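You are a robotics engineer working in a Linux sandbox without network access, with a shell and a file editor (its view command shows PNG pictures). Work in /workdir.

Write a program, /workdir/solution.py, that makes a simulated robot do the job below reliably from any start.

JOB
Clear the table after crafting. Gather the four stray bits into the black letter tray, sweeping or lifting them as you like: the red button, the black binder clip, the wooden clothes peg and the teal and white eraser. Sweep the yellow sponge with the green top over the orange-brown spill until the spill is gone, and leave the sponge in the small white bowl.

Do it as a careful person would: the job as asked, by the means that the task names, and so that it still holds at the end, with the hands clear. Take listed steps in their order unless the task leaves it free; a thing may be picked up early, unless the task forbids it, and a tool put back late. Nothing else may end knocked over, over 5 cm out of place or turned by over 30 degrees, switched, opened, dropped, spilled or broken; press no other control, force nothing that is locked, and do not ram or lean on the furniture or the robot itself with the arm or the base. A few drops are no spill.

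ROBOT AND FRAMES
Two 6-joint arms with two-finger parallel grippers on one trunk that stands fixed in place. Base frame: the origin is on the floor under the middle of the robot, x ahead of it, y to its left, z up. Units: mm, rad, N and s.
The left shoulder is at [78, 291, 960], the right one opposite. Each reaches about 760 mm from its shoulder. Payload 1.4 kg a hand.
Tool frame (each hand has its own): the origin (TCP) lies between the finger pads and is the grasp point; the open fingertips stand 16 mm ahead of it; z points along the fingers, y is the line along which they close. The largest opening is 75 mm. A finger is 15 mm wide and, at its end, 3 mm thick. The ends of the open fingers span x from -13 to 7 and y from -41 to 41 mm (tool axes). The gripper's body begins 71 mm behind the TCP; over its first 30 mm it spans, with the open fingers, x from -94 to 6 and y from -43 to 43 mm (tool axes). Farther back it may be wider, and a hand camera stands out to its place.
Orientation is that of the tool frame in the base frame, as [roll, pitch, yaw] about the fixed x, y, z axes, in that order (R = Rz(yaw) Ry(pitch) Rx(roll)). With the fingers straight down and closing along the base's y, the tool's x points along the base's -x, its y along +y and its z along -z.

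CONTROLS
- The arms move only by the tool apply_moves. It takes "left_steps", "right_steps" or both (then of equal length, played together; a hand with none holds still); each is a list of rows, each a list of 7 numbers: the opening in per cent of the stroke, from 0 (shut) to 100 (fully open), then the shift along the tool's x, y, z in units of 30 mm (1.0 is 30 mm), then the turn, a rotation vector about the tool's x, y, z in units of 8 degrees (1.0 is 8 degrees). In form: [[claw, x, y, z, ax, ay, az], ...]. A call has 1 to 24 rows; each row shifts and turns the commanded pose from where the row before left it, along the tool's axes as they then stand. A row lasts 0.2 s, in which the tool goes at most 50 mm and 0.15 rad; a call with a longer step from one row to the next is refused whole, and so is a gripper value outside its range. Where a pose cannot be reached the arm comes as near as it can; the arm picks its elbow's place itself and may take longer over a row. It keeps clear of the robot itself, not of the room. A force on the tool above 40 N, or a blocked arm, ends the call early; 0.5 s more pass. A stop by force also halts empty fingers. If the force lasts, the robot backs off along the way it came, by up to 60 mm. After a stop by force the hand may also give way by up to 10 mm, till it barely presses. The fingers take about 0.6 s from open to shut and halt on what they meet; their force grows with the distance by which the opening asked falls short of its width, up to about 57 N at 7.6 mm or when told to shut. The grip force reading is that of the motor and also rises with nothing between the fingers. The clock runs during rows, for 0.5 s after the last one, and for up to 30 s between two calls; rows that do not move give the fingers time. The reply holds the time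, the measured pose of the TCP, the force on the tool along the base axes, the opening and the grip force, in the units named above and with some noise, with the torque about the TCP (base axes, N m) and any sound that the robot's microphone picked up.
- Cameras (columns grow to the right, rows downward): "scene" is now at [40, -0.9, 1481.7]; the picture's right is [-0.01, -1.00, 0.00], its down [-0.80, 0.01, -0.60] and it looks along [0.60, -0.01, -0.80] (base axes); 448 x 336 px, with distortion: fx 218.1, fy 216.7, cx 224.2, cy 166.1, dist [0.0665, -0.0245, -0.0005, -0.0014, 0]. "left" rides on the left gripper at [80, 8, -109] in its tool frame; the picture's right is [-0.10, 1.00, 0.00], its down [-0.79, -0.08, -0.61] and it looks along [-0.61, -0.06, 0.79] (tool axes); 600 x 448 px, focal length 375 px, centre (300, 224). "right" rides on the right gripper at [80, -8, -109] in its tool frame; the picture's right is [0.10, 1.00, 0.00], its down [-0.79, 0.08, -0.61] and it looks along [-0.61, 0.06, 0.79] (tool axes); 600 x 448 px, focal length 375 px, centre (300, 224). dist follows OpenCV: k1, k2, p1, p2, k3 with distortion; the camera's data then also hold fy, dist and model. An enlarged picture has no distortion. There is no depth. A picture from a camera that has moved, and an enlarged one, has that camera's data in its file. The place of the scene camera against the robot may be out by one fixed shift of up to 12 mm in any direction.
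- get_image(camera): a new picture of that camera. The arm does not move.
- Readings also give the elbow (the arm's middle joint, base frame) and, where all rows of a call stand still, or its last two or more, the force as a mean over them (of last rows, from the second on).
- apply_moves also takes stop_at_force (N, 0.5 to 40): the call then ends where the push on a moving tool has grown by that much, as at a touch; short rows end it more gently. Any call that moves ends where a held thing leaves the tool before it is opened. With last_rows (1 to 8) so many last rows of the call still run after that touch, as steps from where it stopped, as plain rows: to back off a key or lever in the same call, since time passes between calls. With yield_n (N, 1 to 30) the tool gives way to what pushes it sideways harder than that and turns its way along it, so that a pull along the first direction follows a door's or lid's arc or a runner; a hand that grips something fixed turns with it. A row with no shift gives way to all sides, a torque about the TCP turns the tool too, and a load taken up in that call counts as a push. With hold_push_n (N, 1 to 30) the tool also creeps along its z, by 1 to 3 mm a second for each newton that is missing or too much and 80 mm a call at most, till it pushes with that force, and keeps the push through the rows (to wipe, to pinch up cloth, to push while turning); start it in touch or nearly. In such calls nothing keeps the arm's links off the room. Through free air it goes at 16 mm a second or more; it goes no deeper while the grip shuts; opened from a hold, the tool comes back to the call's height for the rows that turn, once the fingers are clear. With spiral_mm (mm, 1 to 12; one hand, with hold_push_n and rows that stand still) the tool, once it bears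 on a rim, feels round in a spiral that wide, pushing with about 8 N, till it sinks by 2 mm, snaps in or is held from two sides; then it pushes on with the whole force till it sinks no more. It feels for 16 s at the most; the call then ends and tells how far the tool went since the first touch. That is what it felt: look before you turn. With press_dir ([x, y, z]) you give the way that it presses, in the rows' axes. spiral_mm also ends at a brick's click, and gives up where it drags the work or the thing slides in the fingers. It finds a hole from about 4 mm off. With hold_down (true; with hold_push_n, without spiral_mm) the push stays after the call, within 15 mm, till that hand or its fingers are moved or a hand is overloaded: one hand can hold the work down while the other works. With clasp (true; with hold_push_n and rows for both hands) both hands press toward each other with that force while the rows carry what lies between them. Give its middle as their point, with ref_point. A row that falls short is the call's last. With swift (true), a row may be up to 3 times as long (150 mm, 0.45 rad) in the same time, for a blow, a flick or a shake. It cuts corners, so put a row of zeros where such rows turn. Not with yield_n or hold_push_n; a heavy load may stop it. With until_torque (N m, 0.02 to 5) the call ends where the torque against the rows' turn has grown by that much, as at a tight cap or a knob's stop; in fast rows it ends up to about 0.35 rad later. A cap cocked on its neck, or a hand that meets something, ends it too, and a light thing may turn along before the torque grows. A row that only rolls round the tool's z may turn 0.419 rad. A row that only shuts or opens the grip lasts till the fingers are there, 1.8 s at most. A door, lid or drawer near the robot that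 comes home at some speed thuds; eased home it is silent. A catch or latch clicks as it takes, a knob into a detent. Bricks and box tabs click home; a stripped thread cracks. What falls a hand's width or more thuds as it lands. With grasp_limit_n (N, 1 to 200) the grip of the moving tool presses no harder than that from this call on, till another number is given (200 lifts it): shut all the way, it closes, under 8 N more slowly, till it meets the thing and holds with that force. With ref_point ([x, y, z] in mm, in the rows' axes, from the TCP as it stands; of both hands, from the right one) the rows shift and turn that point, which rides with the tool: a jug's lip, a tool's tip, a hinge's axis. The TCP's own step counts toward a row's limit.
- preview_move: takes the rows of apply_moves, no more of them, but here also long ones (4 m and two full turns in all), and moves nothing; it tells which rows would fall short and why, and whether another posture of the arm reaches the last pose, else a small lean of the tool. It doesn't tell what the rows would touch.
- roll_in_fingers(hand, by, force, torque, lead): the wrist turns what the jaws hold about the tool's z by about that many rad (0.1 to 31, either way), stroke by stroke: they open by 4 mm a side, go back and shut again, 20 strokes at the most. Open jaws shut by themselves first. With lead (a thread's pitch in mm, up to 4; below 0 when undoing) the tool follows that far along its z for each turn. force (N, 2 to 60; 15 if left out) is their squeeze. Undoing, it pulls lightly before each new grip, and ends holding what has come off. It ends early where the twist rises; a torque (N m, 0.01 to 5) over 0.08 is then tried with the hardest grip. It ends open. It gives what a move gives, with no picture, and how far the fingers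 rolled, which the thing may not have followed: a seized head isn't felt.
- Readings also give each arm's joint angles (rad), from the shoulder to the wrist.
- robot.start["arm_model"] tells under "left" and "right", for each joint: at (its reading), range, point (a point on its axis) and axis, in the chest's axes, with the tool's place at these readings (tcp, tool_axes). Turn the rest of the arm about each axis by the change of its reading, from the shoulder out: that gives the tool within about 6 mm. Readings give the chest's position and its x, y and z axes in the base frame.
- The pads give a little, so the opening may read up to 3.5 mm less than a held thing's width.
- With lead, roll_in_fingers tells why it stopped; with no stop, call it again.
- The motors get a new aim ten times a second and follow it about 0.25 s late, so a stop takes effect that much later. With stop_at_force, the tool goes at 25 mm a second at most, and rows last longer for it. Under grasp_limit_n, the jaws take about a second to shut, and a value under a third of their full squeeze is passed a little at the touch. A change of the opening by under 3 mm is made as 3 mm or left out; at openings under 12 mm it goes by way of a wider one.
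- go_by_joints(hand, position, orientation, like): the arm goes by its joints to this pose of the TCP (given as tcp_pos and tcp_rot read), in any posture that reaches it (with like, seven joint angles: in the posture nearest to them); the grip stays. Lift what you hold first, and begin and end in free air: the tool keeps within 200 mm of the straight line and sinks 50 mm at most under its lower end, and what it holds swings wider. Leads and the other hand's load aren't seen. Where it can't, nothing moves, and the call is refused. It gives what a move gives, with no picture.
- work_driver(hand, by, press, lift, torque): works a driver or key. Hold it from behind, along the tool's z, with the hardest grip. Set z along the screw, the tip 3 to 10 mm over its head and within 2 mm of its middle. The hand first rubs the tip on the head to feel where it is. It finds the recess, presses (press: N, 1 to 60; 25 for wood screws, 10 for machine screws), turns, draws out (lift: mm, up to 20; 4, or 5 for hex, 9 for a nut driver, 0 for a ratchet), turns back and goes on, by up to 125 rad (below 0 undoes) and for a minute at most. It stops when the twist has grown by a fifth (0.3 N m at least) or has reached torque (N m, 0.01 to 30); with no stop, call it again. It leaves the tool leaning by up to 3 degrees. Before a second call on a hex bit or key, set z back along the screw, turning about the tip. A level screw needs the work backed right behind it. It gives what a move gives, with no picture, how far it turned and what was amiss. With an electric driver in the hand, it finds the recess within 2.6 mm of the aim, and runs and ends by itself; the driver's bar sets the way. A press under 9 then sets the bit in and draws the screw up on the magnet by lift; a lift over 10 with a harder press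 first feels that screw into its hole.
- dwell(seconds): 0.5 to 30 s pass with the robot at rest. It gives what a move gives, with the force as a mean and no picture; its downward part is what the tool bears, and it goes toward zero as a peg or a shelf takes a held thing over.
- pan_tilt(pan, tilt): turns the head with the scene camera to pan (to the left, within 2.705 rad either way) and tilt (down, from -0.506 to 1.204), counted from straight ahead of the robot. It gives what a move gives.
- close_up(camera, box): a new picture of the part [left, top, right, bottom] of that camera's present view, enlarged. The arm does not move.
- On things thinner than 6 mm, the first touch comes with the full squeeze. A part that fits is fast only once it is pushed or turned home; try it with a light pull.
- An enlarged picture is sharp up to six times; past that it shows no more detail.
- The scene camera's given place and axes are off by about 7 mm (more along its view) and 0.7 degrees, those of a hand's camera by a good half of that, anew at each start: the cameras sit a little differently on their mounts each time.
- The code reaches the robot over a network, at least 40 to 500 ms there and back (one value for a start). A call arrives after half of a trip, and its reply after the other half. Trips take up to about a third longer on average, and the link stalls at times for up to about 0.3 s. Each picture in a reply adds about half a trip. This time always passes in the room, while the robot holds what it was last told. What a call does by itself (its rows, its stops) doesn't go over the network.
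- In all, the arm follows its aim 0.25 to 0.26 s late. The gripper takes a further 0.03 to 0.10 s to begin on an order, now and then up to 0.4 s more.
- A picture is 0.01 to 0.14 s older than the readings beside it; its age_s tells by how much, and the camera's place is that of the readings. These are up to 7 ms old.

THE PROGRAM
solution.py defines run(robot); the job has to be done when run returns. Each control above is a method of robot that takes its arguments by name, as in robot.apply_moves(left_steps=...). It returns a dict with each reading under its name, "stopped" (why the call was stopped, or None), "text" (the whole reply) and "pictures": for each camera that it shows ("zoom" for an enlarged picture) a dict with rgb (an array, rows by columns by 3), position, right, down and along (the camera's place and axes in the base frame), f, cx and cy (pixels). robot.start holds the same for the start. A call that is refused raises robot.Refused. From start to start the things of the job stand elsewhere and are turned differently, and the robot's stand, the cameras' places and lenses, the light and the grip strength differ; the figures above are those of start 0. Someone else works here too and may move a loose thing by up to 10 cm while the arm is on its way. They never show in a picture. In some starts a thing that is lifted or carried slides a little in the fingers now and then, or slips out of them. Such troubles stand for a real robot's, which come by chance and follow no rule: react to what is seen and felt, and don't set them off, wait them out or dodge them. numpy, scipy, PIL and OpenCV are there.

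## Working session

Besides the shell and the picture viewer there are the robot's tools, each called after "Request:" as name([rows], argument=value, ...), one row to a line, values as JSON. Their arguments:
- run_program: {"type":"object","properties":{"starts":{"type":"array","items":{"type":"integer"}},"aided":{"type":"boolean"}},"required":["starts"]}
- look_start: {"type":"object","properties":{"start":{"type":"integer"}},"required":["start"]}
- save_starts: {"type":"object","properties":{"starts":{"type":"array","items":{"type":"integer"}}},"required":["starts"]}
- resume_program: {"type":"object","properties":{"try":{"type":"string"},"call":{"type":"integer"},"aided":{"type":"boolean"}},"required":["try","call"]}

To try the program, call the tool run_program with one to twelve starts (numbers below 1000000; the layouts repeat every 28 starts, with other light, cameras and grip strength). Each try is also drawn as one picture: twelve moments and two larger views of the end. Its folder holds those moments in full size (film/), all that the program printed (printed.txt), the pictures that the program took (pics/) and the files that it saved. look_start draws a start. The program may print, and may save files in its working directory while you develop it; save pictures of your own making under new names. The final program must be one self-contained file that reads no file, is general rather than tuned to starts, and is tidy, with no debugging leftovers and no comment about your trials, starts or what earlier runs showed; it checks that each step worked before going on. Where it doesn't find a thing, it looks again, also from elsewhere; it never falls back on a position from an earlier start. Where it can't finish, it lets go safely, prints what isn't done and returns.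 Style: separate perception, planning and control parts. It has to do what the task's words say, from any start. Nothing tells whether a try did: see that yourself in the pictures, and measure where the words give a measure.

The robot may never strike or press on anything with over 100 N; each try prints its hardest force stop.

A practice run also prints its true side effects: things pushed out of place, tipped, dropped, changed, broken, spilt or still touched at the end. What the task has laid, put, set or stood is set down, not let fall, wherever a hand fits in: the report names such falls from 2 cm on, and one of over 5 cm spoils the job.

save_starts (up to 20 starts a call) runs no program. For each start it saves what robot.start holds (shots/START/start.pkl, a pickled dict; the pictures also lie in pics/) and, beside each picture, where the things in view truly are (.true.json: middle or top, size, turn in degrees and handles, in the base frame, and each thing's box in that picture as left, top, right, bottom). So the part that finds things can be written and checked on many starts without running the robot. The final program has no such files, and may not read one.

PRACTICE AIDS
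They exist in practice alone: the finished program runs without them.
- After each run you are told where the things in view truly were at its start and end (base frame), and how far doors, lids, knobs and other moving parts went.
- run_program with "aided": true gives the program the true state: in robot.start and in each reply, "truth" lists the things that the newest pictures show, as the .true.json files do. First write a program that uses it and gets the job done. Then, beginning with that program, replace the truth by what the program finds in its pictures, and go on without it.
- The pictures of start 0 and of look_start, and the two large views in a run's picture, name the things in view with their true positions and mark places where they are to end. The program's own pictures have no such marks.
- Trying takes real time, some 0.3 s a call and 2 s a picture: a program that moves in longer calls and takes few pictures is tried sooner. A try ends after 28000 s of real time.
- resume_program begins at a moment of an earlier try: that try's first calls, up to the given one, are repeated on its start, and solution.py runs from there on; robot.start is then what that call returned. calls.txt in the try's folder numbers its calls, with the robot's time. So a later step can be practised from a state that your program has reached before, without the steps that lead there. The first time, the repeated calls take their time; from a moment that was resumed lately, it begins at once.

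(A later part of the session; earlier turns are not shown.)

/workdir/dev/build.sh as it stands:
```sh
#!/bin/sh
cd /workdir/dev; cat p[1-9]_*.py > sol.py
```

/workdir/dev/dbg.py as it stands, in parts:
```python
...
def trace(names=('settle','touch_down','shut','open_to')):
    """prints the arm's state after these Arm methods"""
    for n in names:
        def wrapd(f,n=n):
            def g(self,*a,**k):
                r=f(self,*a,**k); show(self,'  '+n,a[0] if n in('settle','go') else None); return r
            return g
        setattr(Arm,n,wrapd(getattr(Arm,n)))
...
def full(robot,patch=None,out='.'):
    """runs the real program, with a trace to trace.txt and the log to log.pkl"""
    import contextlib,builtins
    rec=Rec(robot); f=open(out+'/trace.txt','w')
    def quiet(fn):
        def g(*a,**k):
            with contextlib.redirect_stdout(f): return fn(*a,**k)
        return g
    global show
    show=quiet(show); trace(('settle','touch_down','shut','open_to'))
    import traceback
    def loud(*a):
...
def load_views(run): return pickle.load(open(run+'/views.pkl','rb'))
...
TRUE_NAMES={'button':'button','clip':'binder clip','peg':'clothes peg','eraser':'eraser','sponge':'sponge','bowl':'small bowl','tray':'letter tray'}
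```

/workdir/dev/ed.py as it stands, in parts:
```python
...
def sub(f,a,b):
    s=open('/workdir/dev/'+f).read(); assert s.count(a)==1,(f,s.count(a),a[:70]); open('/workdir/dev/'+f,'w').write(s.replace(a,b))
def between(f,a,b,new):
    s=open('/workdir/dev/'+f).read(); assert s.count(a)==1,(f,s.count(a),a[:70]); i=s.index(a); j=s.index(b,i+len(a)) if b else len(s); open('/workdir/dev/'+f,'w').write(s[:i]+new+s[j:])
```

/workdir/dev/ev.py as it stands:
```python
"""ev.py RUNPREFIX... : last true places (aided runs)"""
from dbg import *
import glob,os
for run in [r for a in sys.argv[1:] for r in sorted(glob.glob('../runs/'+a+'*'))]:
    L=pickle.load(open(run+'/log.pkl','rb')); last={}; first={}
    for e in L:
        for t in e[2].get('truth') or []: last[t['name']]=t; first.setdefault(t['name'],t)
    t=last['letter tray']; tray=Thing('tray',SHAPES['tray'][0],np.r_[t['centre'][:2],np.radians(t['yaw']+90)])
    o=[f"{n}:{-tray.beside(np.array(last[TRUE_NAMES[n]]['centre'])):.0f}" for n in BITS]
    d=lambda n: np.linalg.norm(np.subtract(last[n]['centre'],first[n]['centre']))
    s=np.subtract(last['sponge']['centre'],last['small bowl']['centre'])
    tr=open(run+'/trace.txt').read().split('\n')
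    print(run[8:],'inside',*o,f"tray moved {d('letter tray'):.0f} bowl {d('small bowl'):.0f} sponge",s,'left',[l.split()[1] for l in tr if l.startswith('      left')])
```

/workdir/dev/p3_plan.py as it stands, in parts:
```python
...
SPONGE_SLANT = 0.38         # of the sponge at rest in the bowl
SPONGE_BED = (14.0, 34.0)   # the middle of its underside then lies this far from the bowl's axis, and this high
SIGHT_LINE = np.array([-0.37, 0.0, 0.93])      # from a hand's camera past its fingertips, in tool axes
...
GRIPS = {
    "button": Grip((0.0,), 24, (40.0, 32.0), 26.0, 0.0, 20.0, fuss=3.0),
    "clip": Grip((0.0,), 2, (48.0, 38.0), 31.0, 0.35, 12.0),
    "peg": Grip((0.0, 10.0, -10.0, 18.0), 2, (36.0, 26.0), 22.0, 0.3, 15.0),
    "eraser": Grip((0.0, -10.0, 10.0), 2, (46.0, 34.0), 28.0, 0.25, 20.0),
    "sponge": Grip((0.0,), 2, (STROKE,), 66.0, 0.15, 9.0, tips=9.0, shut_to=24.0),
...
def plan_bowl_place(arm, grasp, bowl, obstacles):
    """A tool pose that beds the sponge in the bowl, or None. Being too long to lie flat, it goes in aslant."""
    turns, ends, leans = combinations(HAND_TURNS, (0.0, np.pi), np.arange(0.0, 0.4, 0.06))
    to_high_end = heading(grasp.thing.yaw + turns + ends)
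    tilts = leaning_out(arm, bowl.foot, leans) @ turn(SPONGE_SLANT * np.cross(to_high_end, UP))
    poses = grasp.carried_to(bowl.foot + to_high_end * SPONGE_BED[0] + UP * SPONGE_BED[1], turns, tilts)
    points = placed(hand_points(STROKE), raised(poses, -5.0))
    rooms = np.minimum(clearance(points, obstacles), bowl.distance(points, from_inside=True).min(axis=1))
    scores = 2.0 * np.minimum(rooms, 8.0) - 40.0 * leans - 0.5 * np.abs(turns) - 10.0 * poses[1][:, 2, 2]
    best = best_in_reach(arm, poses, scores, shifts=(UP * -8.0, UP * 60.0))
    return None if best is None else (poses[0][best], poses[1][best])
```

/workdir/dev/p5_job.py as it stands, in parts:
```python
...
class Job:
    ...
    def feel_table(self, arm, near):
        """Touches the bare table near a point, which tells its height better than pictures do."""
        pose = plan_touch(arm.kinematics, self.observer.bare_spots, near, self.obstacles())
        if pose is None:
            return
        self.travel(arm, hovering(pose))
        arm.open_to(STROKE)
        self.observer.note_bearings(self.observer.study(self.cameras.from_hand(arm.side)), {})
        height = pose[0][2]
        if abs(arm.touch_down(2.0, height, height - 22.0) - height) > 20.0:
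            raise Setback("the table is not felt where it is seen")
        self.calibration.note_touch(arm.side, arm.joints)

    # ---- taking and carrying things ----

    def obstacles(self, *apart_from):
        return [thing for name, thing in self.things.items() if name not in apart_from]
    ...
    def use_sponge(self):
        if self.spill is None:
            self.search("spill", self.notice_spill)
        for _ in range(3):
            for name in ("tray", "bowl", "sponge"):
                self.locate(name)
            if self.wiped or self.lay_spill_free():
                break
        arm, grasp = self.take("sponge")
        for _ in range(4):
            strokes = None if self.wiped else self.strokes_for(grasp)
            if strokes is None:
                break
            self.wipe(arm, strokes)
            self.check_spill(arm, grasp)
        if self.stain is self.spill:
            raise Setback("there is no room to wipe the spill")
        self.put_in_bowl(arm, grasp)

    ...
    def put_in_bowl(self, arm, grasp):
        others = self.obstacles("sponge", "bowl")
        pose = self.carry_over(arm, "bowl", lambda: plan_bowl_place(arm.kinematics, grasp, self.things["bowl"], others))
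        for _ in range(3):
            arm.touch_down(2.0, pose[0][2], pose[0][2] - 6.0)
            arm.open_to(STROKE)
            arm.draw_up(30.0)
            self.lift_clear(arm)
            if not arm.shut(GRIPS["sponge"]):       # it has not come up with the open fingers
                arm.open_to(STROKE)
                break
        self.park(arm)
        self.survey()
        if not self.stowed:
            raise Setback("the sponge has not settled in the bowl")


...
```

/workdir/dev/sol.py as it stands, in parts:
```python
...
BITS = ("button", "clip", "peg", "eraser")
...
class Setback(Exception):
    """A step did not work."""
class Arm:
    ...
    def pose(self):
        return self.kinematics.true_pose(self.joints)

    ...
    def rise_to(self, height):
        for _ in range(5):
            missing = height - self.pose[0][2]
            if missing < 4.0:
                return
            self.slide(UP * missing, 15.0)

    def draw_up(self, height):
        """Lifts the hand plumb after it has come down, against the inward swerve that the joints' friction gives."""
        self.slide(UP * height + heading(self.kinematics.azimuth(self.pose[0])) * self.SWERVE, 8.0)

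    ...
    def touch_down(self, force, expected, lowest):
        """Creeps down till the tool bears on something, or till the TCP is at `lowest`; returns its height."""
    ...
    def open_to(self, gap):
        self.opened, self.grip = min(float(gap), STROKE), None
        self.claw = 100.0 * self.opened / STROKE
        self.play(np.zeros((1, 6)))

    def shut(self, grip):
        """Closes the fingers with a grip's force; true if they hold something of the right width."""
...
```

Request:
run_program(starts=[2,22,26,15,25], aided=true)

```text
start 2: the program ran to its end; ended at 116 s after 78 calls; force stops 0; side effects: none; picture: runs/035_start2/film.png
truly, at the start (base frame, mm): button middle [446.0, 178.0, 762.0], turned -61.0 degrees; letter tray middle [491.0, 25.0, 792.0], turned 95.0 degrees; binder clip middle [475.0, 221.0, 772.0], turned 15.0 degrees; clothes peg middle [543.0, 272.0, 765.0], turned 108.0 degrees; eraser middle [397.0, 385.0, 766.0], turned -10.0 degrees; sponge middle [417.0, -404.0, 776.0]; small bowl middle [565.0, -339.0, 783.0], turned 63.0 degrees; binder clip jaw middle [478.0, 233.0, 772.0], turned to -0.0 degrees (shut 0.0, open 40.0); clothes peg jaw middle [534.0, 274.0, 765.0], turned to -0.0 degrees (shut 0.0, open 22.0)
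truly, at the end (base frame, mm): button middle [446.0, 178.0, 762.0], turned -61.0 degrees; letter tray middle [491.0, 25.0, 792.0], turned 95.0 degrees; binder clip middle [475.0, 221.0, 772.0], turned 15.0 degrees; clothes peg middle [543.0, 272.0, 765.0], turned 108.0 degrees; eraser middle [397.0, 385.0, 766.0], turned -10.0 degrees; sponge middle [575.0, -348.0, 810.0]; small bowl middle [566.0, -339.0, 783.0], turned 64.0 degrees
truly, parts that move: binder clip jaw turns from 0 (shut) to 40 (open) degrees: -0 at the start, -0 to -0 on the way, -0 at the end; clothes peg jaw turns from 0 (shut) to 22 (open) degrees: -0 at the start, -0 to -0 on the way, -0 at the end; glue gun switch slides from 0 (shut) to 8 (open) mm: 0 at the start, 0 to 0 on the way, 0 at the end; loaded glue stick slides from 0 (shut) to 50 (open) mm: 0 at the start, 0 to 0 on the way, 0 at the end; glue gun trigger slides from 0 (shut) to 12 (open) mm: -0 at the start, -0 to -0 on the way, -0 at the end
call 49
plan tipz 37.8 hand z [0.18, -0.33, -0.93] room 7.8
touch -4.6 [ 7.4 -1.5]
   held sponge [578.0, -347.0, 805.0] 839.0 bowl ([566.0, -340.0, 785.0], 4)
released sponge [575.0, -348.0, 810.0] 852.0 bowl ([566.0, -339.0, 783.0], 0)

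start 22: the program ran to its end; ended at 119 s after 77 calls; force stops 0; side effects: none; picture: runs/035_start22/film.png
truly, at the start (base frame, mm): button middle [514.0, 224.0, 762.0], turned -15.0 degrees; letter tray middle [490.0, 30.0, 792.0], turned -86.0 degrees; binder clip middle [477.0, 293.0, 772.0], turned -156.0 degrees; eraser middle [385.0, 413.0, 766.0], turned 159.0 degrees; sponge middle [414.0, -432.0, 776.0]; small bowl middle [574.0, -226.0, 783.0], turned -101.0 degrees; binder clip jaw middle [475.0, 281.0, 772.0], turned to -0.0 degrees (shut 0.0, open 40.0)
truly, at the end (base frame, mm): button middle [514.0, 224.0, 762.0], turned -15.0 degrees; letter tray middle [490.0, 30.0, 792.0], turned -86.0 degrees; eraser middle [385.0, 413.0, 766.0], turned 159.0 degrees; sponge middle [580.0, -218.0, 809.0]; small bowl middle [574.0, -226.0, 783.0], turned -101.0 degrees
truly, parts that move: binder clip jaw turns from 0 (shut) to 40 (open) degrees: -0 at the start, -0 to -0 on the way, -0 at the end; glue gun switch slides from 0 (shut) to 8 (open) mm: 0 at the start, 0 to 0 on the way, 0 at the end; glue gun trigger slides from 0 (shut) to 12 (open) mm: -0 at the start, -0 to -0 on the way, -0 at the end; loaded glue stick slides from 0 (shut) to 50 (open) mm: 0 at the start, 0 to 0 on the way, 0 at the end
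call 50
plan tipz 36.7 hand z [0.2, 0.31, -0.93] room 6.3
touch -6.0 [4.3 0.3]
   held sponge [582.0, -219.0, 806.0] 839.0 bowl ([574.0, -226.0, 783.0], 1)
released sponge [580.0, -218.0, 809.0] 843.0 bowl ([574.0, -226.0, 783.0], 0)

start 26: the program ran to its end; ended at 108 s after 73 calls; force stops 0; side effects: none; picture: runs/035_start26/film.png
truly, at the start (base frame, mm): button middle [446.0, 181.0, 762.0], turned 163.0 degrees; letter tray middle [440.0, -50.0, 792.0], turned -90.0 degrees; binder clip middle [432.0, 86.0, 772.0], turned 176.0 degrees; clothes peg middle [501.0, 292.0, 765.0], turned -36.0 degrees; eraser middle [309.0, 291.0, 766.0], turned 97.0 degrees; sponge middle [326.0, -458.0, 776.0]; small bowl middle [518.0, -472.0, 783.0], turned -117.0 degrees; clothes peg jaw middle [509.0, 297.0, 765.0], turned to -0.0 degrees (shut 0.0, open 22.0); binder clip jaw middle [425.0, 76.0, 772.0], turned to -0.0 degrees (shut 0.0, open 40.0)
truly, at the end (base frame, mm): button middle [446.0, 181.0, 762.0], turned 163.0 degrees; letter tray middle [440.0, -50.0, 792.0], turned -90.0 degrees; binder clip middle [432.0, 86.0, 772.0], turned 176.0 degrees; clothes peg middle [501.0, 292.0, 765.0], turned -36.0 degrees; eraser middle [309.0, 291.0, 766.0], turned 97.0 degrees; sponge middle [520.0, -481.0, 809.0]; small bowl middle [518.0, -472.0, 783.0], turned -117.0 degrees
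truly, parts that move: clothes peg jaw turns from 0 (shut) to 22 (open) degrees: -0 at the start, -0 to -0 on the way, -0 at the end; binder clip jaw turns from 0 (shut) to 40 (open) degrees: -0 at the start, -0 to -0 on the way, -0 at the end; glue gun switch slides from 0 (shut) to 8 (open) mm: 0 at the start, 0 to 0 on the way, 0 at the end; loaded glue stick slides from 0 (shut) to 50 (open) mm: 0 at the start, 0 to 0 on the way, 0 at the end; glue gun trigger slides from 0 (shut) to 12 (open) mm: -0 at the start, -0 to -0 on the way, -0 at the end
call 50
plan tipz 36.9 hand z [0.01, -0.37, -0.93] room 7.3
touch -6.4 [ 1.5 -1.2]
   held sponge [520.0, -480.0, 806.0] 839.0 bowl ([518.0, -472.0, 783.0], 0)
released sponge [520.0, -481.0, 809.0] 843.0 bowl ([518.0, -472.0, 783.0], 0)

start 15: the program ran to its end; ended at 138 s after 84 calls; force stops 0; side effects: none; picture: runs/035_start15/film.png
truly, at the start (base frame, mm): button middle [382.0, 183.0, 762.0], turned -101.0 degrees; letter tray middle [466.0, 23.0, 792.0], turned 97.0 degrees; binder clip middle [504.0, 198.0, 772.0], turned 73.0 degrees; clothes peg middle [557.0, 309.0, 765.0], turned -44.0 degrees; eraser middle [477.0, 281.0, 766.0], turned 24.0 degrees; sponge middle [438.0, -433.0, 776.0]; small bowl middle [582.0, -237.0, 783.0], turned -70.0 degrees; clothes peg jaw middle [566.0, 312.0, 765.0], turned to -0.0 degrees (shut 0.0, open 22.0); binder clip jaw middle [496.0, 206.0, 772.0], turned to -0.0 degrees (shut 0.0, open 40.0)
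truly, at the end (base frame, mm): button middle [382.0, 183.0, 762.0], turned -101.0 degrees; letter tray middle [466.0, 23.0, 792.0], turned 97.0 degrees; binder clip middle [504.0, 198.0, 772.0], turned 73.0 degrees; clothes peg middle [557.0, 309.0, 765.0], turned -44.0 degrees; eraser middle [477.0, 281.0, 766.0], turned 24.0 degrees; sponge middle [589.0, -245.0, 809.0]; small bowl middle [582.0, -237.0, 783.0], turned -70.0 degrees
truly, parts that move: clothes peg jaw turns from 0 (shut) to 22 (open) degrees: -0 at the start, -0 to -0 on the way, -0 at the end; binder clip jaw turns from 0 (shut) to 40 (open) degrees: -0 at the start, -0 to -0 on the way, -0 at the end; glue gun switch slides from 0 (shut) to 8 (open) mm: 0 at the start, 0 to 0 on the way, 0 at the end; glue gun trigger slides from 0 (shut) to 12 (open) mm: -0 at the start, -0 to -0 on the way, -0 at the end; loaded glue stick slides from 0 (shut) to 50 (open) mm: 0 at the start, 0 to 0 on the way, 0 at the end
call 51
plan tipz 38.7 hand z [0.38, -0.5, -0.78] room 7.6
plan tipz 38.7 hand z [0.38, -0.5, -0.78] room 7.6
touch -7.6 [3.1 0.2]
   held sponge [589.0, -245.0, 805.0] 840.0 bowl ([582.0, -237.0, 783.0], 0)
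released sponge [589.0, -245.0, 809.0] 843.0 bowl ([582.0, -237.0, 783.0], 0)

start 25: the program ran to its end; ended at 152 s after 79 calls; force stops 0; side effects: none; picture: runs/035_start25/film.png
truly, at the start (base frame, mm): button middle [390.0, 193.0, 762.0], turned 138.0 degrees; letter tray middle [495.0, 10.0, 792.0], turned 77.0 degrees; binder clip middle [437.0, 252.0, 772.0], turned -38.0 degrees; clothes peg middle [570.0, 302.0, 765.0], turned 8.0 degrees; eraser middle [370.0, 292.0, 766.0], turned -92.0 degrees; sponge middle [423.0, -356.0, 776.0]; small bowl middle [591.0, -398.0, 783.0], turned 91.0 degrees; binder clip jaw middle [448.0, 257.0, 772.0], turned to -0.0 degrees (shut 0.0, open 40.0); clothes peg jaw middle [573.0, 311.0, 765.0], turned to -0.0 degrees (shut 0.0, open 22.0)
truly, at the end (base frame, mm): button middle [390.0, 193.0, 762.0], turned 138.0 degrees; letter tray middle [495.0, 10.0, 792.0], turned 77.0 degrees; binder clip middle [437.0, 252.0, 772.0], turned -38.0 degrees; clothes peg middle [570.0, 302.0, 765.0], turned 8.0 degrees; eraser middle [370.0, 292.0, 766.0], turned -92.0 degrees; sponge middle [597.0, -390.0, 809.0]; small bowl middle [591.0, -398.0, 783.0], turned 91.0 degrees; binder clip jaw middle [448.0, 257.0, 772.0], turned to -0.0 degrees (shut 0.0, open 40.0)
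truly, parts that move: binder clip jaw turns from 0 (shut) to 40 (open) degrees: -0 at the start, -0 to -0 on the way, -0 at the end; clothes peg jaw turns from 0 (shut) to 22 (open) degrees: -0 at the start, -0 to -0 on the way, -0 at the end; glue gun switch slides from 0 (shut) to 8 (open) mm: 0 at the start, 0 to 0 on the way, 0 at the end; loaded glue stick slides from 0 (shut) to 50 (open) mm: 0 at the start, 0 to 0 on the way, 0 at the end; glue gun trigger slides from 0 (shut) to 12 (open) mm: -0 at the start, -0 to -0 on the way, -0 at the end
call 53
plan tipz 40.3 hand z [0.11, -0.04, -0.99] room 6.1
touch -5.2 [3.8 1.9]
   held sponge [597.0, -392.0, 804.0] 839.0 bowl ([591.0, -398.0, 783.0], 0)
released sponge [597.0, -390.0, 809.0] 843.0 bowl ([591.0, -398.0, 783.0], 0)
```

```bash
cd /workdir/dev; python - <<'E'
from ed import *
sub('p3_plan.py','SPONGE_BED = (14.0, 34.0)','SPONGE_BED = (12.5, 33.0)')
sub('p3_plan.py','shifts=(UP * -8.0, UP * 60.0))','shifts=(UP * -8.0, UP * 75.0))')
between('p5_job.py','''        for _ in range(3):
            arm.touch_down(2.0, pose[0][2], pose[0][2] - 6.0)''','''            if not arm.shut(GRIPS["sponge"])''','''        height = pose[0][2]
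        for _ in range(3):
            if arm.touch_down(1.0, height, height - 1.0) > height + 12.0 and arm.grip is not None:
                raise Setback("the sponge does not go into the bowl")
            arm.open_to(STROKE)
            arm.draw_up(30.0)
            arm.rise_to(height + 75.0)
''')
E
cat ed.py; grep -n -A22 "def put_in_bowl" p5_job.py
```

```text
"""sub(file, old, new): exact, unique replacement"""
def sub(f,a,b):
    s=open('/workdir/dev/'+f).read(); assert s.count(a)==1,(f,s.count(a),a[:70]); open('/workdir/dev/'+f,'w').write(s.replace(a,b))
def between(f,a,b,new):
    s=open('/workdir/dev/'+f).read(); assert s.count(a)==1,(f,s.count(a),a[:70]); i=s.index(a); j=s.index(b,i+len(a)) if b else len(s); open('/workdir/dev/'+f,'w').write(s[:i]+new+s[j:])
413:    def put_in_bowl(self, arm, grasp):
414-        others = self.obstacles("sponge", "bowl")
415-        pose = self.carry_over(arm, "bowl", lambda: plan_bowl_place(arm.kinematics, grasp, self.things["bowl"], others))
416-        height = pose[0][2]
417-        for _ in range(3):
418-            if arm.touch_down(1.0, height, height - 1.0) > height + 12.0 and arm.grip is not None:
419-                raise Setback("the sponge does not go into the bowl")
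420-            arm.open_to(STROKE)
421-            arm.draw_up(30.0)
422-            arm.rise_to(height + 75.0)
423-            if not arm.shut(GRIPS["sponge"]):       # it has not come up with the open fingers
424-                arm.open_to(STROKE)
425-                break
426-        self.park(arm)
427-        self.survey()
428-        if not self.stowed:
429-            raise Setback("the sponge has not settled in the bowl")
430-
431-
432-def run(robot):
433-    job = Job(robot)
434-    try:
435-        job.do()
```

```bash
cd /workdir/dev; python - <<'E'
from ed import *
sub('p5_job.py',' > height + 12.0 and arm.grip is not None:',' > height + 12.0:')
E
sh build.sh; cd ..; cat > solution.py <<'E'
import sys; sys.path.insert(0,'/workdir/dev'); import dbg
def run(robot): dbg.full(robot)
E
```

```text
(no output)
```

Request:
run_program(starts=[29,31,32,33,34,35,36,37,38,39,43,47], aided=true)

```text
start 29: the program ran to its end; ended at 528 s after 325 calls; force stops 0; side effects: none; picture: runs/036_start29/film.png
truly, at the start (base frame, mm): button middle [503.0, 125.0, 762.0], turned 96.0 degrees; letter tray middle [477.0, -76.0, 792.0], turned -90.0 degrees; binder clip middle [455.0, 271.0, 772.0], turned 126.0 degrees; clothes peg middle [536.0, 102.0, 765.0], turned 3.0 degrees; eraser middle [375.0, 239.0, 766.0], turned 131.0 degrees; sponge middle [393.0, -370.0, 776.0]; small bowl middle [537.0, -395.0, 783.0], turned 80.0 degrees; binder clip jaw middle [443.0, 269.0, 772.0], turned to -0.0 degrees (shut 0.0, open 40.0)
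truly, at the end (base frame, mm): button middle [379.0, -96.0, 766.0], turned 64.0 degrees; letter tray middle [477.0, -76.0, 792.0], turned -90.0 degrees; clothes peg middle [410.0, -29.0, 769.0], turned 1.0 degrees; eraser middle [404.0, -62.0, 770.0], turned -168.0 degrees; sponge middle [543.0, -388.0, 809.0]; small bowl middle [537.0, -395.0, 783.0], turned 80.0 degrees
truly, parts that move: binder clip jaw turns from 0 (shut) to 40 (open) degrees: -0 at the start, -0 to 16 on the way, -0 at the end; clothes peg jaw turns from 0 (shut) to 22 (open) degrees: -0 at the start, -0 to -0 on the way, -0 at the end; glue gun switch slides from 0 (shut) to 8 (open) mm: 0 at the start, 0 to 0 on the way, 0 at the end; loaded glue stick slides from 0 (shut) to 50 (open) mm: 0 at the start, 0 to 0 on the way, 0 at the end; glue gun trigger slides from 0 (shut) to 12 (open) mm: -0 at the start, -0 to -0 on the way, -0 at the end

start 31: the program ran to its end; ended at 532 s after 328 calls; force stops 0; side effects: none; picture: runs/036_start31/film.png
truly, at the start (base frame, mm): button middle [488.0, 140.0, 762.0], turned 65.0 degrees; letter tray middle [490.0, 0.0, 792.0], turned -90.0 degrees; binder clip middle [356.0, 204.0, 772.0], turned -46.0 degrees; clothes peg middle [583.0, 138.0, 765.0], turned -160.0 degrees; eraser middle [447.0, 297.0, 766.0], turned 166.0 degrees; sponge middle [454.0, -443.0, 776.0]; small bowl middle [574.0, -391.0, 783.0], turned -165.0 degrees; binder clip jaw middle [368.0, 207.0, 772.0], turned to -0.0 degrees (shut 0.0, open 40.0)
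truly, at the end (base frame, mm): letter tray middle [488.0, 2.0, 792.0], turned -90.0 degrees; clothes peg middle [523.0, -44.0, 769.0], turned -147.0 degrees; eraser middle [460.0, -23.0, 770.0], turned -119.0 degrees; sponge middle [577.0, -398.0, 809.0]; small bowl middle [574.0, -391.0, 783.0], turned -165.0 degrees
truly, parts that move: binder clip jaw turns from 0 (shut) to 40 (open) degrees: -0 at the start, -0 to 12.9 on the way, -0 at the end; clothes peg jaw turns from 0 (shut) to 22 (open) degrees: -0 at the start, -0 to -0 on the way, -0 at the end; glue gun switch slides from 0 (shut) to 8 (open) mm: 0 at the start, 0 to 0 on the way, 0 at the end; loaded glue stick slides from 0 (shut) to 50 (open) mm: 0 at the start, 0 to 0 on the way, 0 at the end; glue gun trigger slides from 0 (shut) to 12 (open) mm: -0 at the start, -0 to -0 on the way, -0 at the end

start 32: the program ran to its end; ended at 594 s after 320 calls; force stops 0; side effects: none; picture: runs/036_start32/film.png
truly, at the start (base frame, mm): button middle [498.0, 246.0, 762.0], turned 41.0 degrees; letter tray middle [520.0, 30.0, 792.0], turned -92.0 degrees; binder clip middle [547.0, 229.0, 772.0], turned 58.0 degrees; clothes peg middle [646.0, 210.0, 765.0], turned -32.0 degrees; eraser middle [547.0, 307.0, 766.0], turned -97.0 degrees; sponge middle [440.0, -371.0, 776.0]; small bowl middle [597.0, -365.0, 783.0], turned -173.0 degrees; binder clip jaw middle [541.0, 240.0, 772.0], turned to -0.0 degrees (shut 0.0, open 40.0)
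truly, at the end (base frame, mm): letter tray middle [519.0, 30.0, 792.0], turned -92.0 degrees; clothes peg middle [553.0, -1.0, 769.0], turned -34.0 degrees; eraser middle [431.0, 66.0, 770.0], turned -53.0 degrees; sponge middle [604.0, -371.0, 809.0]; small bowl middle [597.0, -365.0, 783.0], turned -173.0 degrees
truly, parts that move: binder clip jaw turns from 0 (shut) to 40 (open) degrees: -0 at the start, -0 to 11.1 on the way, -0 at the end; clothes peg jaw turns from 0 (shut) to 22 (open) degrees: -0 at the start, -0 to -0 on the way, -0 at the end; glue gun switch slides from 0 (shut) to 8 (open) mm: 0 at the start, 0 to 0 on the way, 0 at the end; loaded glue stick slides from 0 (shut) to 50 (open) mm: 0 at the start, 0 to 0 on the way, 0 at the end; glue gun trigger slides from 0 (shut) to 12 (open) mm: -0 at the start, -0 to -0 on the way, -0 at the end

start 33: the program ran to its end; ended at 565 s after 328 calls; force stops 0; side effects: none; picture: runs/036_start33/film.png
truly, at the start (base frame, mm): button middle [424.0, 151.0, 762.0], turned -175.0 degrees; letter tray middle [518.0, -18.0, 792.0], turned -76.0 degrees; binder clip middle [535.0, 156.0, 772.0], turned 112.0 degrees; clothes peg middle [463.0, 202.0, 765.0], turned 159.0 degrees; eraser middle [483.0, 332.0, 766.0], turned -7.0 degrees; sponge middle [401.0, -465.0, 776.0]; small bowl middle [584.0, -386.0, 783.0], turned -172.0 degrees; clothes peg jaw middle [455.0, 196.0, 765.0], turned to -0.0 degrees (shut 0.0, open 22.0); binder clip jaw middle [523.0, 158.0, 772.0], turned to -0.0 degrees (shut 0.0, open 40.0)
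truly, at the end (base frame, mm): button middle [455.0, 28.0, 766.0], turned 35.0 degrees; letter tray middle [518.0, -16.0, 792.0], turned -76.0 degrees; clothes peg middle [421.0, -1.0, 769.0], turned 160.0 degrees; eraser middle [496.0, 17.0, 770.0], turned -142.0 degrees; sponge middle [592.0, -389.0, 809.0]; small bowl middle [584.0, -386.0, 783.0], turned -172.0 degrees
truly, parts that move: clothes peg jaw turns from 0 (shut) to 22 (open) degrees: -0 at the start, -0 to -0 on the way, -0 at the end; binder clip jaw turns from 0 (shut) to 40 (open) degrees: -0 at the start, -0 to 10 on the way, -0 at the end; glue gun switch slides from 0 (shut) to 8 (open) mm: 0 at the start, 0 to 0 on the way, 0 at the end; loaded glue stick slides from 0 (shut) to 50 (open) mm: 0 at the start, 0 to 0 on the way, 0 at the end; glue gun trigger slides from 0 (shut) to 12 (open) mm: -0 at the start, -0 to -0 on the way, -0 at the end

start 34: the program ran to its end; ended at 587 s after 311 calls; force stops 0; side effects: none; picture: runs/036_start34/film.png
truly, at the start (base frame, mm): button middle [376.0, 139.0, 762.0], turned 127.0 degrees; letter tray middle [501.0, -12.0, 792.0], turned -85.0 degrees; binder clip middle [386.0, 289.0, 772.0], turned 95.0 degrees; clothes peg middle [581.0, 146.0, 765.0], turned 163.0 degrees; eraser middle [471.0, 275.0, 766.0], turned 164.0 degrees; sponge middle [415.0, -376.0, 776.0]; small bowl middle [567.0, -432.0, 783.0], turned -46.0 degrees; binder clip jaw middle [375.0, 294.0, 772.0], turned to -0.0 degrees (shut 0.0, open 40.0); clothes peg jaw middle [574.0, 139.0, 765.0], turned to -0.0 degrees (shut 0.0, open 22.0)
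truly, at the end (base frame, mm): letter tray middle [501.0, -11.0, 792.0], turned -84.0 degrees; binder clip middle [429.0, -60.0, 776.0], turned -111.0 degrees; eraser middle [508.0, 28.0, 770.0], turned 43.0 degrees; sponge middle [572.0, -427.0, 809.0]; small bowl middle [567.0, -432.0, 783.0], turned -46.0 degrees
truly, parts that move: binder clip jaw turns from 0 (shut) to 40 (open) degrees: -0 at the start, -0 to 12.7 on the way, -0 at the end; clothes peg jaw turns from 0 (shut) to 22 (open) degrees: -0 at the start, -0 to -0 on the way, -0 at the end; glue gun switch slides from 0 (shut) to 8 (open) mm: 0 at the start, 0 to 0 on the way, 0 at the end; loaded glue stick slides from 0 (shut) to 50 (open) mm: 0 at the start, 0 to 0 on the way, 0 at the end; glue gun trigger slides from 0 (shut) to 12 (open) mm: -0 at the start, -0 to -0 on the way, -0 at the end

start 35: the program ran to its end; ended at 587 s after 346 calls; force stops 0; side effects: none; picture: runs/036_start35/film.png
truly, at the start (base frame, mm): button middle [451.0, 211.0, 762.0], turned 39.0 degrees; letter tray middle [520.0, 71.0, 792.0], turned 89.0 degrees; binder clip middle [570.0, 256.0, 772.0], turned 10.0 degrees; clothes peg middle [513.0, 353.0, 765.0], turned -106.0 degrees; eraser middle [433.0, 257.0, 766.0], turned 131.0 degrees; sponge middle [451.0, -369.0, 776.0]; small bowl middle [608.0, -346.0, 783.0], turned 151.0 degrees; clothes peg jaw middle [520.0, 346.0, 765.0], turned to -0.0 degrees (shut 0.0, open 22.0)
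truly, at the end (base frame, mm): button middle [450.0, 67.0, 766.0], turned -23.0 degrees; letter tray middle [520.0, 71.0, 792.0], turned 89.0 degrees; binder clip middle [564.0, 90.0, 778.0], turned -180.0 degrees; clothes peg middle [511.0, 113.0, 769.0], turned -122.0 degrees; eraser middle [536.0, 32.0, 770.0], turned 148.0 degrees; sponge middle [614.0, -338.0, 809.0]; small bowl middle [608.0, -346.0, 783.0], turned 151.0 degrees
truly, parts that move: clothes peg jaw turns from 0 (shut) to 22 (open) degrees: -0 at the start, -0 to -0 on the way, -0 at the end; binder clip jaw turns from 0 (shut) to 40 (open) degrees: -0 at the start, -0 to -0 on the way, -0 at the end; glue gun switch slides from 0 (shut) to 8 (open) mm: 0 at the start, 0 to 0 on the way, 0 at the end; loaded glue stick slides from 0 (shut) to 50 (open) mm: 0 at the start, 0 to 0 on the way, 0 at the end; glue gun trigger slides from 0 (shut) to 12 (open) mm: -0 at the start, -0 to -0 on the way, -0 at the end
[101] Setback: the fingers have missed the clip.

start 36: the program ran to its end; ended at 510 s after 319 calls; force stops 0; side effects: none; picture: runs/036_start36/film.png
truly, at the start (base frame, mm): button middle [440.0, 264.0, 762.0], turned -119.0 degrees; letter tray middle [440.0, 0.0, 792.0], turned -90.0 degrees; binder clip middle [305.0, 222.0, 772.0], turned -45.0 degrees; clothes peg middle [470.0, 207.0, 765.0], turned 2.0 degrees; eraser middle [396.0, 339.0, 766.0], turned 21.0 degrees; sponge middle [398.0, -421.0, 776.0]; small bowl middle [537.0, -287.0, 783.0], turned 85.0 degrees; binder clip jaw middle [317.0, 225.0, 772.0], turned to -0.0 degrees (shut 0.0, open 40.0); clothes peg jaw middle [475.0, 215.0, 765.0], turned to -0.0 degrees (shut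 0.0, open 22.0)
truly, at the end (base frame, mm): button middle [422.0, -44.0, 766.0], turned -114.0 degrees; letter tray middle [440.0, 0.0, 792.0], turned -90.0 degrees; clothes peg middle [372.0, -51.0, 769.0], turned 46.0 degrees; eraser middle [345.0, 36.0, 770.0], turned -2.0 degrees; sponge middle [544.0, -283.0, 809.0]; small bowl middle [537.0, -287.0, 783.0], turned 85.0 degrees
truly, parts that move: binder clip jaw turns from 0 (shut) to 40 (open) degrees: -0 at the start, -0 to 9.7 on the way, -0 at the end; clothes peg jaw turns from 0 (shut) to 22 (open) degrees: -0 at the start, -0 to -0 on the way, -0 at the end; glue gun switch slides from 0 (shut) to 8 (open) mm: 0 at the start, 0 to 0 on the way, 0 at the end; glue gun trigger slides from 0 (shut) to 12 (open) mm: -0 at the start, -0 to -0 on the way, -0 at the end; loaded glue stick slides from 0 (shut) to 50 (open) mm: 0 at the start, 0 to 0 on the way, 0 at the end

start 37: the program ran to its end; ended at 514 s after 302 calls; force stops 0; side effects: none; picture: runs/036_start37/film.png
truly, at the start (base frame, mm): button middle [390.0, 301.0, 762.0], turned -4.0 degrees; letter tray middle [503.0, 60.0, 792.0], turned 96.0 degrees; binder clip middle [372.0, 236.0, 772.0], turned 12.0 degrees; clothes peg middle [525.0, 248.0, 765.0], turned -140.0 degrees; eraser middle [479.0, 339.0, 766.0], turned -144.0 degrees; sponge middle [419.0, -393.0, 776.0]; small bowl middle [574.0, -304.0, 783.0], turned 67.0 degrees; binder clip jaw middle [376.0, 247.0, 772.0], turned to -0.0 degrees (shut 0.0, open 40.0); clothes peg jaw middle [527.0, 239.0, 765.0], turned to -0.0 degrees (shut 0.0, open 22.0)
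truly, at the end (base frame, mm): letter tray middle [503.0, 60.0, 792.0], turned 96.0 degrees; eraser middle [424.0, 116.0, 770.0], turned 126.0 degrees; sponge middle [583.0, -303.0, 809.0]; small bowl middle [574.0, -304.0, 783.0], turned 67.0 degrees
truly, parts that move: binder clip jaw turns from 0 (shut) to 40 (open) degrees: -0 at the start, -0 to 12.4 on the way, -0 at the end; clothes peg jaw turns from 0 (shut) to 22 (open) degrees: -0 at the start, -0 to -0 on the way, -0 at the end; glue gun switch slides from 0 (shut) to 8 (open) mm: 0 at the start, 0 to 0 on the way, 0 at the end; loaded glue stick slides from 0 (shut) to 50 (open) mm: 0 at the start, 0 to 0 on the way, 0 at the end; glue gun trigger slides from 0 (shut) to 12 (open) mm: -0 at the start, -0 to -0 on the way, -0 at the end

start 38: the program ran to its end; ended at 530 s after 301 calls; force stops 0; side effects: none; picture: runs/036_start38/film.png
truly, at the start (base frame, mm): button middle [450.0, 135.0, 762.0], turned 179.0 degrees; letter tray middle [490.0, 0.0, 792.0], turned -90.0 degrees; binder clip middle [445.0, 227.0, 772.0], turned 150.0 degrees; clothes peg middle [509.0, 193.0, 765.0], turned 141.0 degrees; eraser middle [461.0, 320.0, 766.0], turned 56.0 degrees; sponge middle [545.0, -261.0, 776.0]; small bowl middle [561.0, -405.0, 783.0], turned -126.0 degrees; binder clip jaw middle [434.0, 221.0, 772.0], turned to -0.0 degrees (shut 0.0, open 40.0); clothes peg jaw middle [500.0, 190.0, 765.0], turned to -0.0 degrees (shut 0.0, open 22.0)
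truly, at the end (base frame, mm): letter tray middle [490.0, 0.0, 792.0], turned -90.0 degrees; clothes peg middle [497.0, -18.0, 769.0], turned 142.0 degrees; eraser middle [434.0, -40.0, 770.0], turned 57.0 degrees; sponge middle [562.0, -414.0, 809.0]; small bowl middle [561.0, -405.0, 783.0], turned -126.0 degrees
truly, parts that move: binder clip jaw turns from 0 (shut) to 40 (open) degrees: -0 at the start, -0 to 13.7 on the way, -0 at the end; clothes peg jaw turns from 0 (shut) to 22 (open) degrees: -0 at the start, -0 to -0 on the way, -0 at the end; glue gun switch slides from 0 (shut) to 8 (open) mm: 0 at the start, 0 to 0 on the way, 0 at the end; loaded glue stick slides from 0 (shut) to 50 (open) mm: 0 at the start, 0 to 0 on the way, 0 at the end; glue gun trigger slides from 0 (shut) to 12 (open) mm: -0 at the start, -0 to -0 on the way, -0 at the end

start 39: the program ran to its end; ended at 560 s after 326 calls; force stops 0; side effects: none; picture: runs/036_start39/film.png
truly, at the start (base frame, mm): button middle [360.0, 247.0, 762.0], turned -158.0 degrees; letter tray middle [452.0, -17.0, 792.0], turned 92.0 degrees; binder clip middle [475.0, 235.0, 772.0], turned 163.0 degrees; clothes peg middle [549.0, 179.0, 765.0], turned -122.0 degrees; eraser middle [385.0, 187.0, 766.0], turned 60.0 degrees; sponge middle [400.0, -421.0, 776.0]; small bowl middle [543.0, -440.0, 783.0], turned 96.0 degrees; binder clip jaw middle [467.0, 227.0, 772.0], turned to -0.0 degrees (shut 0.0, open 40.0); clothes peg jaw middle [554.0, 171.0, 765.0], turned to -0.0 degrees (shut 0.0, open 22.0)
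truly, at the end (base frame, mm): letter tray middle [452.0, -17.0, 792.0], turned 92.0 degrees; clothes peg middle [458.0, -58.0, 769.0], turned -120.0 degrees; eraser middle [396.0, -60.0, 770.0], turned 59.0 degrees; sponge middle [550.0, -446.0, 809.0]; small bowl middle [543.0, -440.0, 783.0], turned 96.0 degrees
truly, parts that move: binder clip jaw turns from 0 (shut) to 40 (open) degrees: -0 at the start, -0 to 10.6 on the way, -0 at the end; clothes peg jaw turns from 0 (shut) to 22 (open) degrees: -0 at the start, -0 to -0 on the way, -0 at the end; glue gun switch slides from 0 (shut) to 8 (open) mm: 0 at the start, 0 to 0 on the way, 0 at the end; loaded glue stick slides from 0 (shut) to 50 (open) mm: 0 at the start, 0 to 0 on the way, 0 at the end; glue gun trigger slides from 0 (shut) to 12 (open) mm: -0 at the start, -0 to -0 on the way, -0 at the end

start 43: the program ran to its end; ended at 578 s after 348 calls; force stops 0; side effects: none; picture: runs/036_start43/film.png
truly, at the start (base frame, mm): button middle [382.0, 183.0, 762.0], turned -101.0 degrees; letter tray middle [466.0, 23.0, 792.0], turned 97.0 degrees; binder clip middle [504.0, 198.0, 772.0], turned 73.0 degrees; clothes peg middle [557.0, 309.0, 765.0], turned -44.0 degrees; eraser middle [477.0, 281.0, 766.0], turned 24.0 degrees; sponge middle [438.0, -433.0, 776.0]; small bowl middle [582.0, -237.0, 783.0], turned -70.0 degrees; binder clip jaw middle [496.0, 206.0, 772.0], turned to -0.0 degrees (shut 0.0, open 40.0); clothes peg jaw middle [566.0, 312.0, 765.0], turned to -0.0 degrees (shut 0.0, open 22.0)
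truly, at the end (base frame, mm): button middle [416.0, 41.0, 766.0], turned 106.0 degrees; letter tray middle [476.0, -18.0, 792.0], turned 95.0 degrees; clothes peg middle [458.0, 15.0, 769.0], turned 29.0 degrees; eraser middle [377.0, 35.0, 770.0], turned -53.0 degrees; sponge middle [587.0, -245.0, 809.0]; small bowl middle [582.0, -237.0, 783.0], turned -70.0 degrees
truly, parts that move: binder clip jaw turns from 0 (shut) to 40 (open) degrees: -0 at the start, -0 to 13.2 on the way, -0 at the end; clothes peg jaw turns from 0 (shut) to 22 (open) degrees: -0 at the start, -0 to -0 on the way, -0 at the end; glue gun switch slides from 0 (shut) to 8 (open) mm: 0 at the start, 0 to 0 on the way, 0 at the end; glue gun trigger slides from 0 (shut) to 12 (open) mm: -0 at the start, -0 to -0 on the way, -0 at the end; loaded glue stick slides from 0 (shut) to 50 (open) mm: 0 at the start, 0 to 0 on the way, 0 at the end

start 47: the program ran to its end; ended at 608 s after 336 calls; force stops 0; side effects: none; picture: runs/036_start47/film.png
truly, at the start (base frame, mm): button middle [442.0, 293.0, 762.0], turned -107.0 degrees; letter tray middle [484.0, 1.0, 792.0], turned 97.0 degrees; binder clip middle [569.0, 275.0, 772.0], turned -123.0 degrees; clothes peg middle [515.0, 271.0, 765.0], turned -127.0 degrees; eraser middle [437.0, 358.0, 766.0], turned -20.0 degrees; sponge middle [435.0, -387.0, 776.0]; small bowl middle [563.0, -419.0, 783.0], turned -82.0 degrees; clothes peg jaw middle [519.0, 263.0, 765.0], turned to -0.0 degrees (shut 0.0, open 22.0)
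truly, at the end (base frame, mm): button middle [457.0, 43.0, 766.0], turned -108.0 degrees; letter tray middle [484.0, 1.0, 792.0], turned 97.0 degrees; clothes peg middle [476.0, -30.0, 769.0], turned 22.0 degrees; eraser middle [394.0, -71.0, 770.0], turned 70.0 degrees; sponge middle [565.0, -431.0, 809.0]; small bowl middle [563.0, -419.0, 783.0], turned -82.0 degrees
truly, parts that move: clothes peg jaw turns from 0 (shut) to 22 (open) degrees: -0 at the start, -0 to -0 on the way, -0 at the end; binder clip jaw turns from 0 (shut) to 40 (open) degrees: -0 at the start, -0 to 9.4 on the way, -0 at the end; glue gun switch slides from 0 (shut) to 8 (open) mm: 0 at the start, 0 to 0 on the way, 0 at the end; loaded glue stick slides from 0 (shut) to 50 (open) mm: 0 at the start, 0 to 0 on the way, 0 at the end; glue gun trigger slides from 0 (shut) to 12 (open) mm: -0 at the start, -0 to -0 on the way, -0 at the end
```

```bash
cd /workdir/dev; python ev.py 036; cat moved.py; python moved.py 036_start43 "letter tray" | head -20; cat > audit.py <<'E'
"""audit.py RUNPREFIX : beliefs against the truth at each view after calibration"""
from dbg import *
import glob
for run in [r for a in sys.argv[1:] for r in sorted(glob.glob('../runs/'+a+'*'))]:
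    V=load_views(run); tr=open(run+'/trace.txt').read().split('\n')
    k0=next(int(l[1:l.index(']')]) for l in tr if ' gather ' in l); worst={}
    for k,v in V.items():
        if k<k0 or not v['truth']: continue
        T={t['name']:t for t in v['truth']}
        for n,p in v['things'].items():
            t=T.get(TRUE_NAMES[n])
            if t is None or (n in BITS+('sponge',) and t['centre'][2]>(780 if n=='sponge' else 775)): continue
            e=np.linalg.norm(p[:2]-t['centre'][:2]); worst.setdefault(n,[]).append((round(e),k))
    print(run[8:],{n:(int(np.median([a for a,_ in w])),max(w)) for n,w in worst.items()})
E
python audit.py 036
```

```text
036_start29 inside button:52 clip:73 peg:63 eraser:77 tray moved 0 bowl 0 sponge [ 6.  7. 26.] left ['0']
036_start31 inside button:75 clip:81 peg:64 eraser:85 tray moved 3 bowl 0 sponge [ 3. -7. 26.] left ['0']
036_start32 inside button:74 clip:83 peg:80 eraser:61 tray moved 1 bowl 0 sponge [ 7. -6. 26.] left ['0']
036_start33 inside button:52 clip:87 peg:60 eraser:73 tray moved 2 bowl 0 sponge [ 8. -3. 26.] left ['0']
036_start34 inside button:50 clip:69 peg:64 eraser:72 tray moved 1 bowl 0 sponge [ 5.  5. 26.] left ['0']
036_start35 inside button:80 clip:90 peg:68 eraser:71 tray moved 0 bowl 0 sponge [ 6.  8. 26.] left ['0']
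036_start36 inside button:66 clip:102 peg:59 eraser:55 tray moved 0 bowl 0 sponge [ 7.  4. 26.] left ['0']
036_start37 inside button:73 clip:96 peg:79 eraser:46 tray moved 0 bowl 0 sponge [ 9.  1. 26.] left ['0']
036_start38 inside button:74 clip:54 peg:92 eraser:70 tray moved 0 bowl 0 sponge [ 1. -9. 26.] left ['0']
036_start39 inside button:88 clip:54 peg:69 eraser:69 tray moved 0 bowl 0 sponge [ 7. -6. 26.] left ['0']
036_start43 inside button:46 clip:77 peg:76 eraser:49 tray moved 42 bowl 0 sponge [ 5. -8. 26.] left ['0']
036_start47 inside button:65 clip:77 peg:80 eraser:50 tray moved 0 bowl 0 sponge [  2. -12.  26.] left ['0']
"""when did things move?"""
import pickle,sys,numpy as np
run=sys.argv[1]; names=sys.argv[2:] or ['letter tray','small bowl']
L=pickle.load(open('../runs/'+run+'/log.pkl','rb')); last={}
for i,e in enumerate(L):
    r=e[2]
    if 'clock' in r: rd=r
    for t in r.get('truth') or []:
        if t['name'] in names:
            c=np.array(t['centre'])
            if t['name'] not in last or np.linalg.norm(c-last[t['name']])>1.5:
                last[t['name']]=c; s='left' if 'left_steps' in e[1] else 'right'
                print(i,e[0],[k for k in e[1] if 'steps' not in k],t['name'],c,t.get('yaw'),t.get('tilt'),s,rd[s+'_tcp_pos'],rd[s+'_contact_force'],rd[s+'_finger_gap'])
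0 start [] letter tray [466.  23. 792.] 97.0 0 right [258.1, -93.3, 1016.3] [-0.3, 0.1, -0.5] 75.0
14 apply_moves [] letter tray [486. -31. 792.] 97.0 0 left [375.1, 176.2, 863.2] [0.9, 0.7, 0.2] 75.0
204 apply_moves [] letter tray [479.   6. 792.] 99.0 0 right [498.2, -110.7, 812.7] [-5.6, -3.2, 0.0] 75.0
205 apply_moves [] letter tray [478.  12. 792.] 99.0 0 right [497.4, -104.0, 813.0] [-5.4, -2.3, -0.2] 75.0
340 apply_moves [] letter tray [477. -14. 792.] 95.0 0 left [454.8, 106.9, 806.4] [-3.5, 3.3, 0.9] 75.0
341 apply_moves [] letter tray [476. -18. 792.] 95.0 0 left [455.6, 102.6, 807.0] [-0.6, 1.6, 1.0] 75.0
036_start29 {'tray': (6, (6, 324)), 'bowl': (8, (8, 324)), 'button': (5, (9, 113)), 'clip': (4, (4, 79)), 'peg': (10, (13, 113)), 'eraser': (3, (6, 173)), 'sponge': (7, (7, 213))}
036_start31 {'tray': (1, (2, 92)), 'bowl': (1, (1, 327)), 'button': (2, (3, 81)), 'clip': (7, (10, 114)), 'peg': (8, (8, 180)), 'eraser': (2, (3, 154)), 'sponge': (1, (2, 222))}
036_start32 {'tray': (8, (8, 319)), 'bowl': (9, (10, 319)), 'button': (7, (8, 80)), 'clip': (15, (16, 109)), 'peg': (5, (5, 143)), 'eraser': (8, (9, 181)), 'sponge': (10, (11, 214))}
036_start33 {'tray': (2, (3, 182)), 'bowl': (3, (3, 199)), 'button': (3, (4, 78)), 'peg': (7, (10, 137)), 'eraser': (4, (4, 166)), 'sponge': (2, (2, 202)), 'clip': (12, (12, 111))}
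036_start34 {'tray': (0, (1, 179)), 'bowl': (3, (3, 310)), 'button': (2, (2, 72)), 'clip': (10, (11, 105)), 'peg': (5, (7, 141)), 'eraser': (3, (5, 166)), 'sponge': (3, (3, 196))}
036_start35 {'tray': (6, (7, 345)), 'bowl': (9, (9, 345)), 'button': (9, (10, 147)), 'peg': (4, (5, 116)), 'eraser': (8, (11, 181)), 'sponge': (11, (12, 246)), 'clip': (5, (84, 79))}
036_start36 {'tray': (10, (10, 318)), 'bowl': (6, (6, 318)), 'button': (14, (14, 76)), 'clip': (15, (16, 108)), 'peg': (15, (17, 140)), 'eraser': (14, (69, 169)), 'sponge': (4, (5, 212))}
036_start37 {'tray': (15, (15, 177)), 'bowl': (13, (13, 301)), 'button': (12, (12, 75)), 'peg': (16, (17, 139)), 'eraser': (14, (15, 164)), 'sponge': (11, (11, 197)), 'clip': (9, (9, 106))}
036_start38 {'tray': (9, (11, 300)), 'bowl': (6, (6, 300)), 'eraser': (8, (9, 168)), 'sponge': (7, (7, 201)), 'button': (7, (7, 76)), 'clip': (12, (12, 103)), 'peg': (12, (12, 139))}
036_start39 {'tray': (6, (7, 325)), 'bowl': (8, (9, 325)), 'button': (7, (7, 78)), 'clip': (1, (3, 109)), 'peg': (7, (13, 144)), 'eraser': (7, (8, 172)), 'sponge': (10, (10, 205))}
036_start43 {'tray': (6, (7, 120)), 'bowl': (8, (9, 335)), 'button': (4, (5, 76)), 'clip': (10, (11, 107)), 'peg': (6, (7, 143)), 'eraser': (4, (7, 171)), 'sponge': (11, (12, 222))}
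036_start47 {'tray': (3, (4, 153)), 'bowl': (4, (4, 335)), 'button': (6, (7, 78)), 'clip': (13, (14, 110)), 'peg': (10, (10, 136)), 'eraser': (7, (93, 178)), 'sponge': (2, (3, 231))}
```

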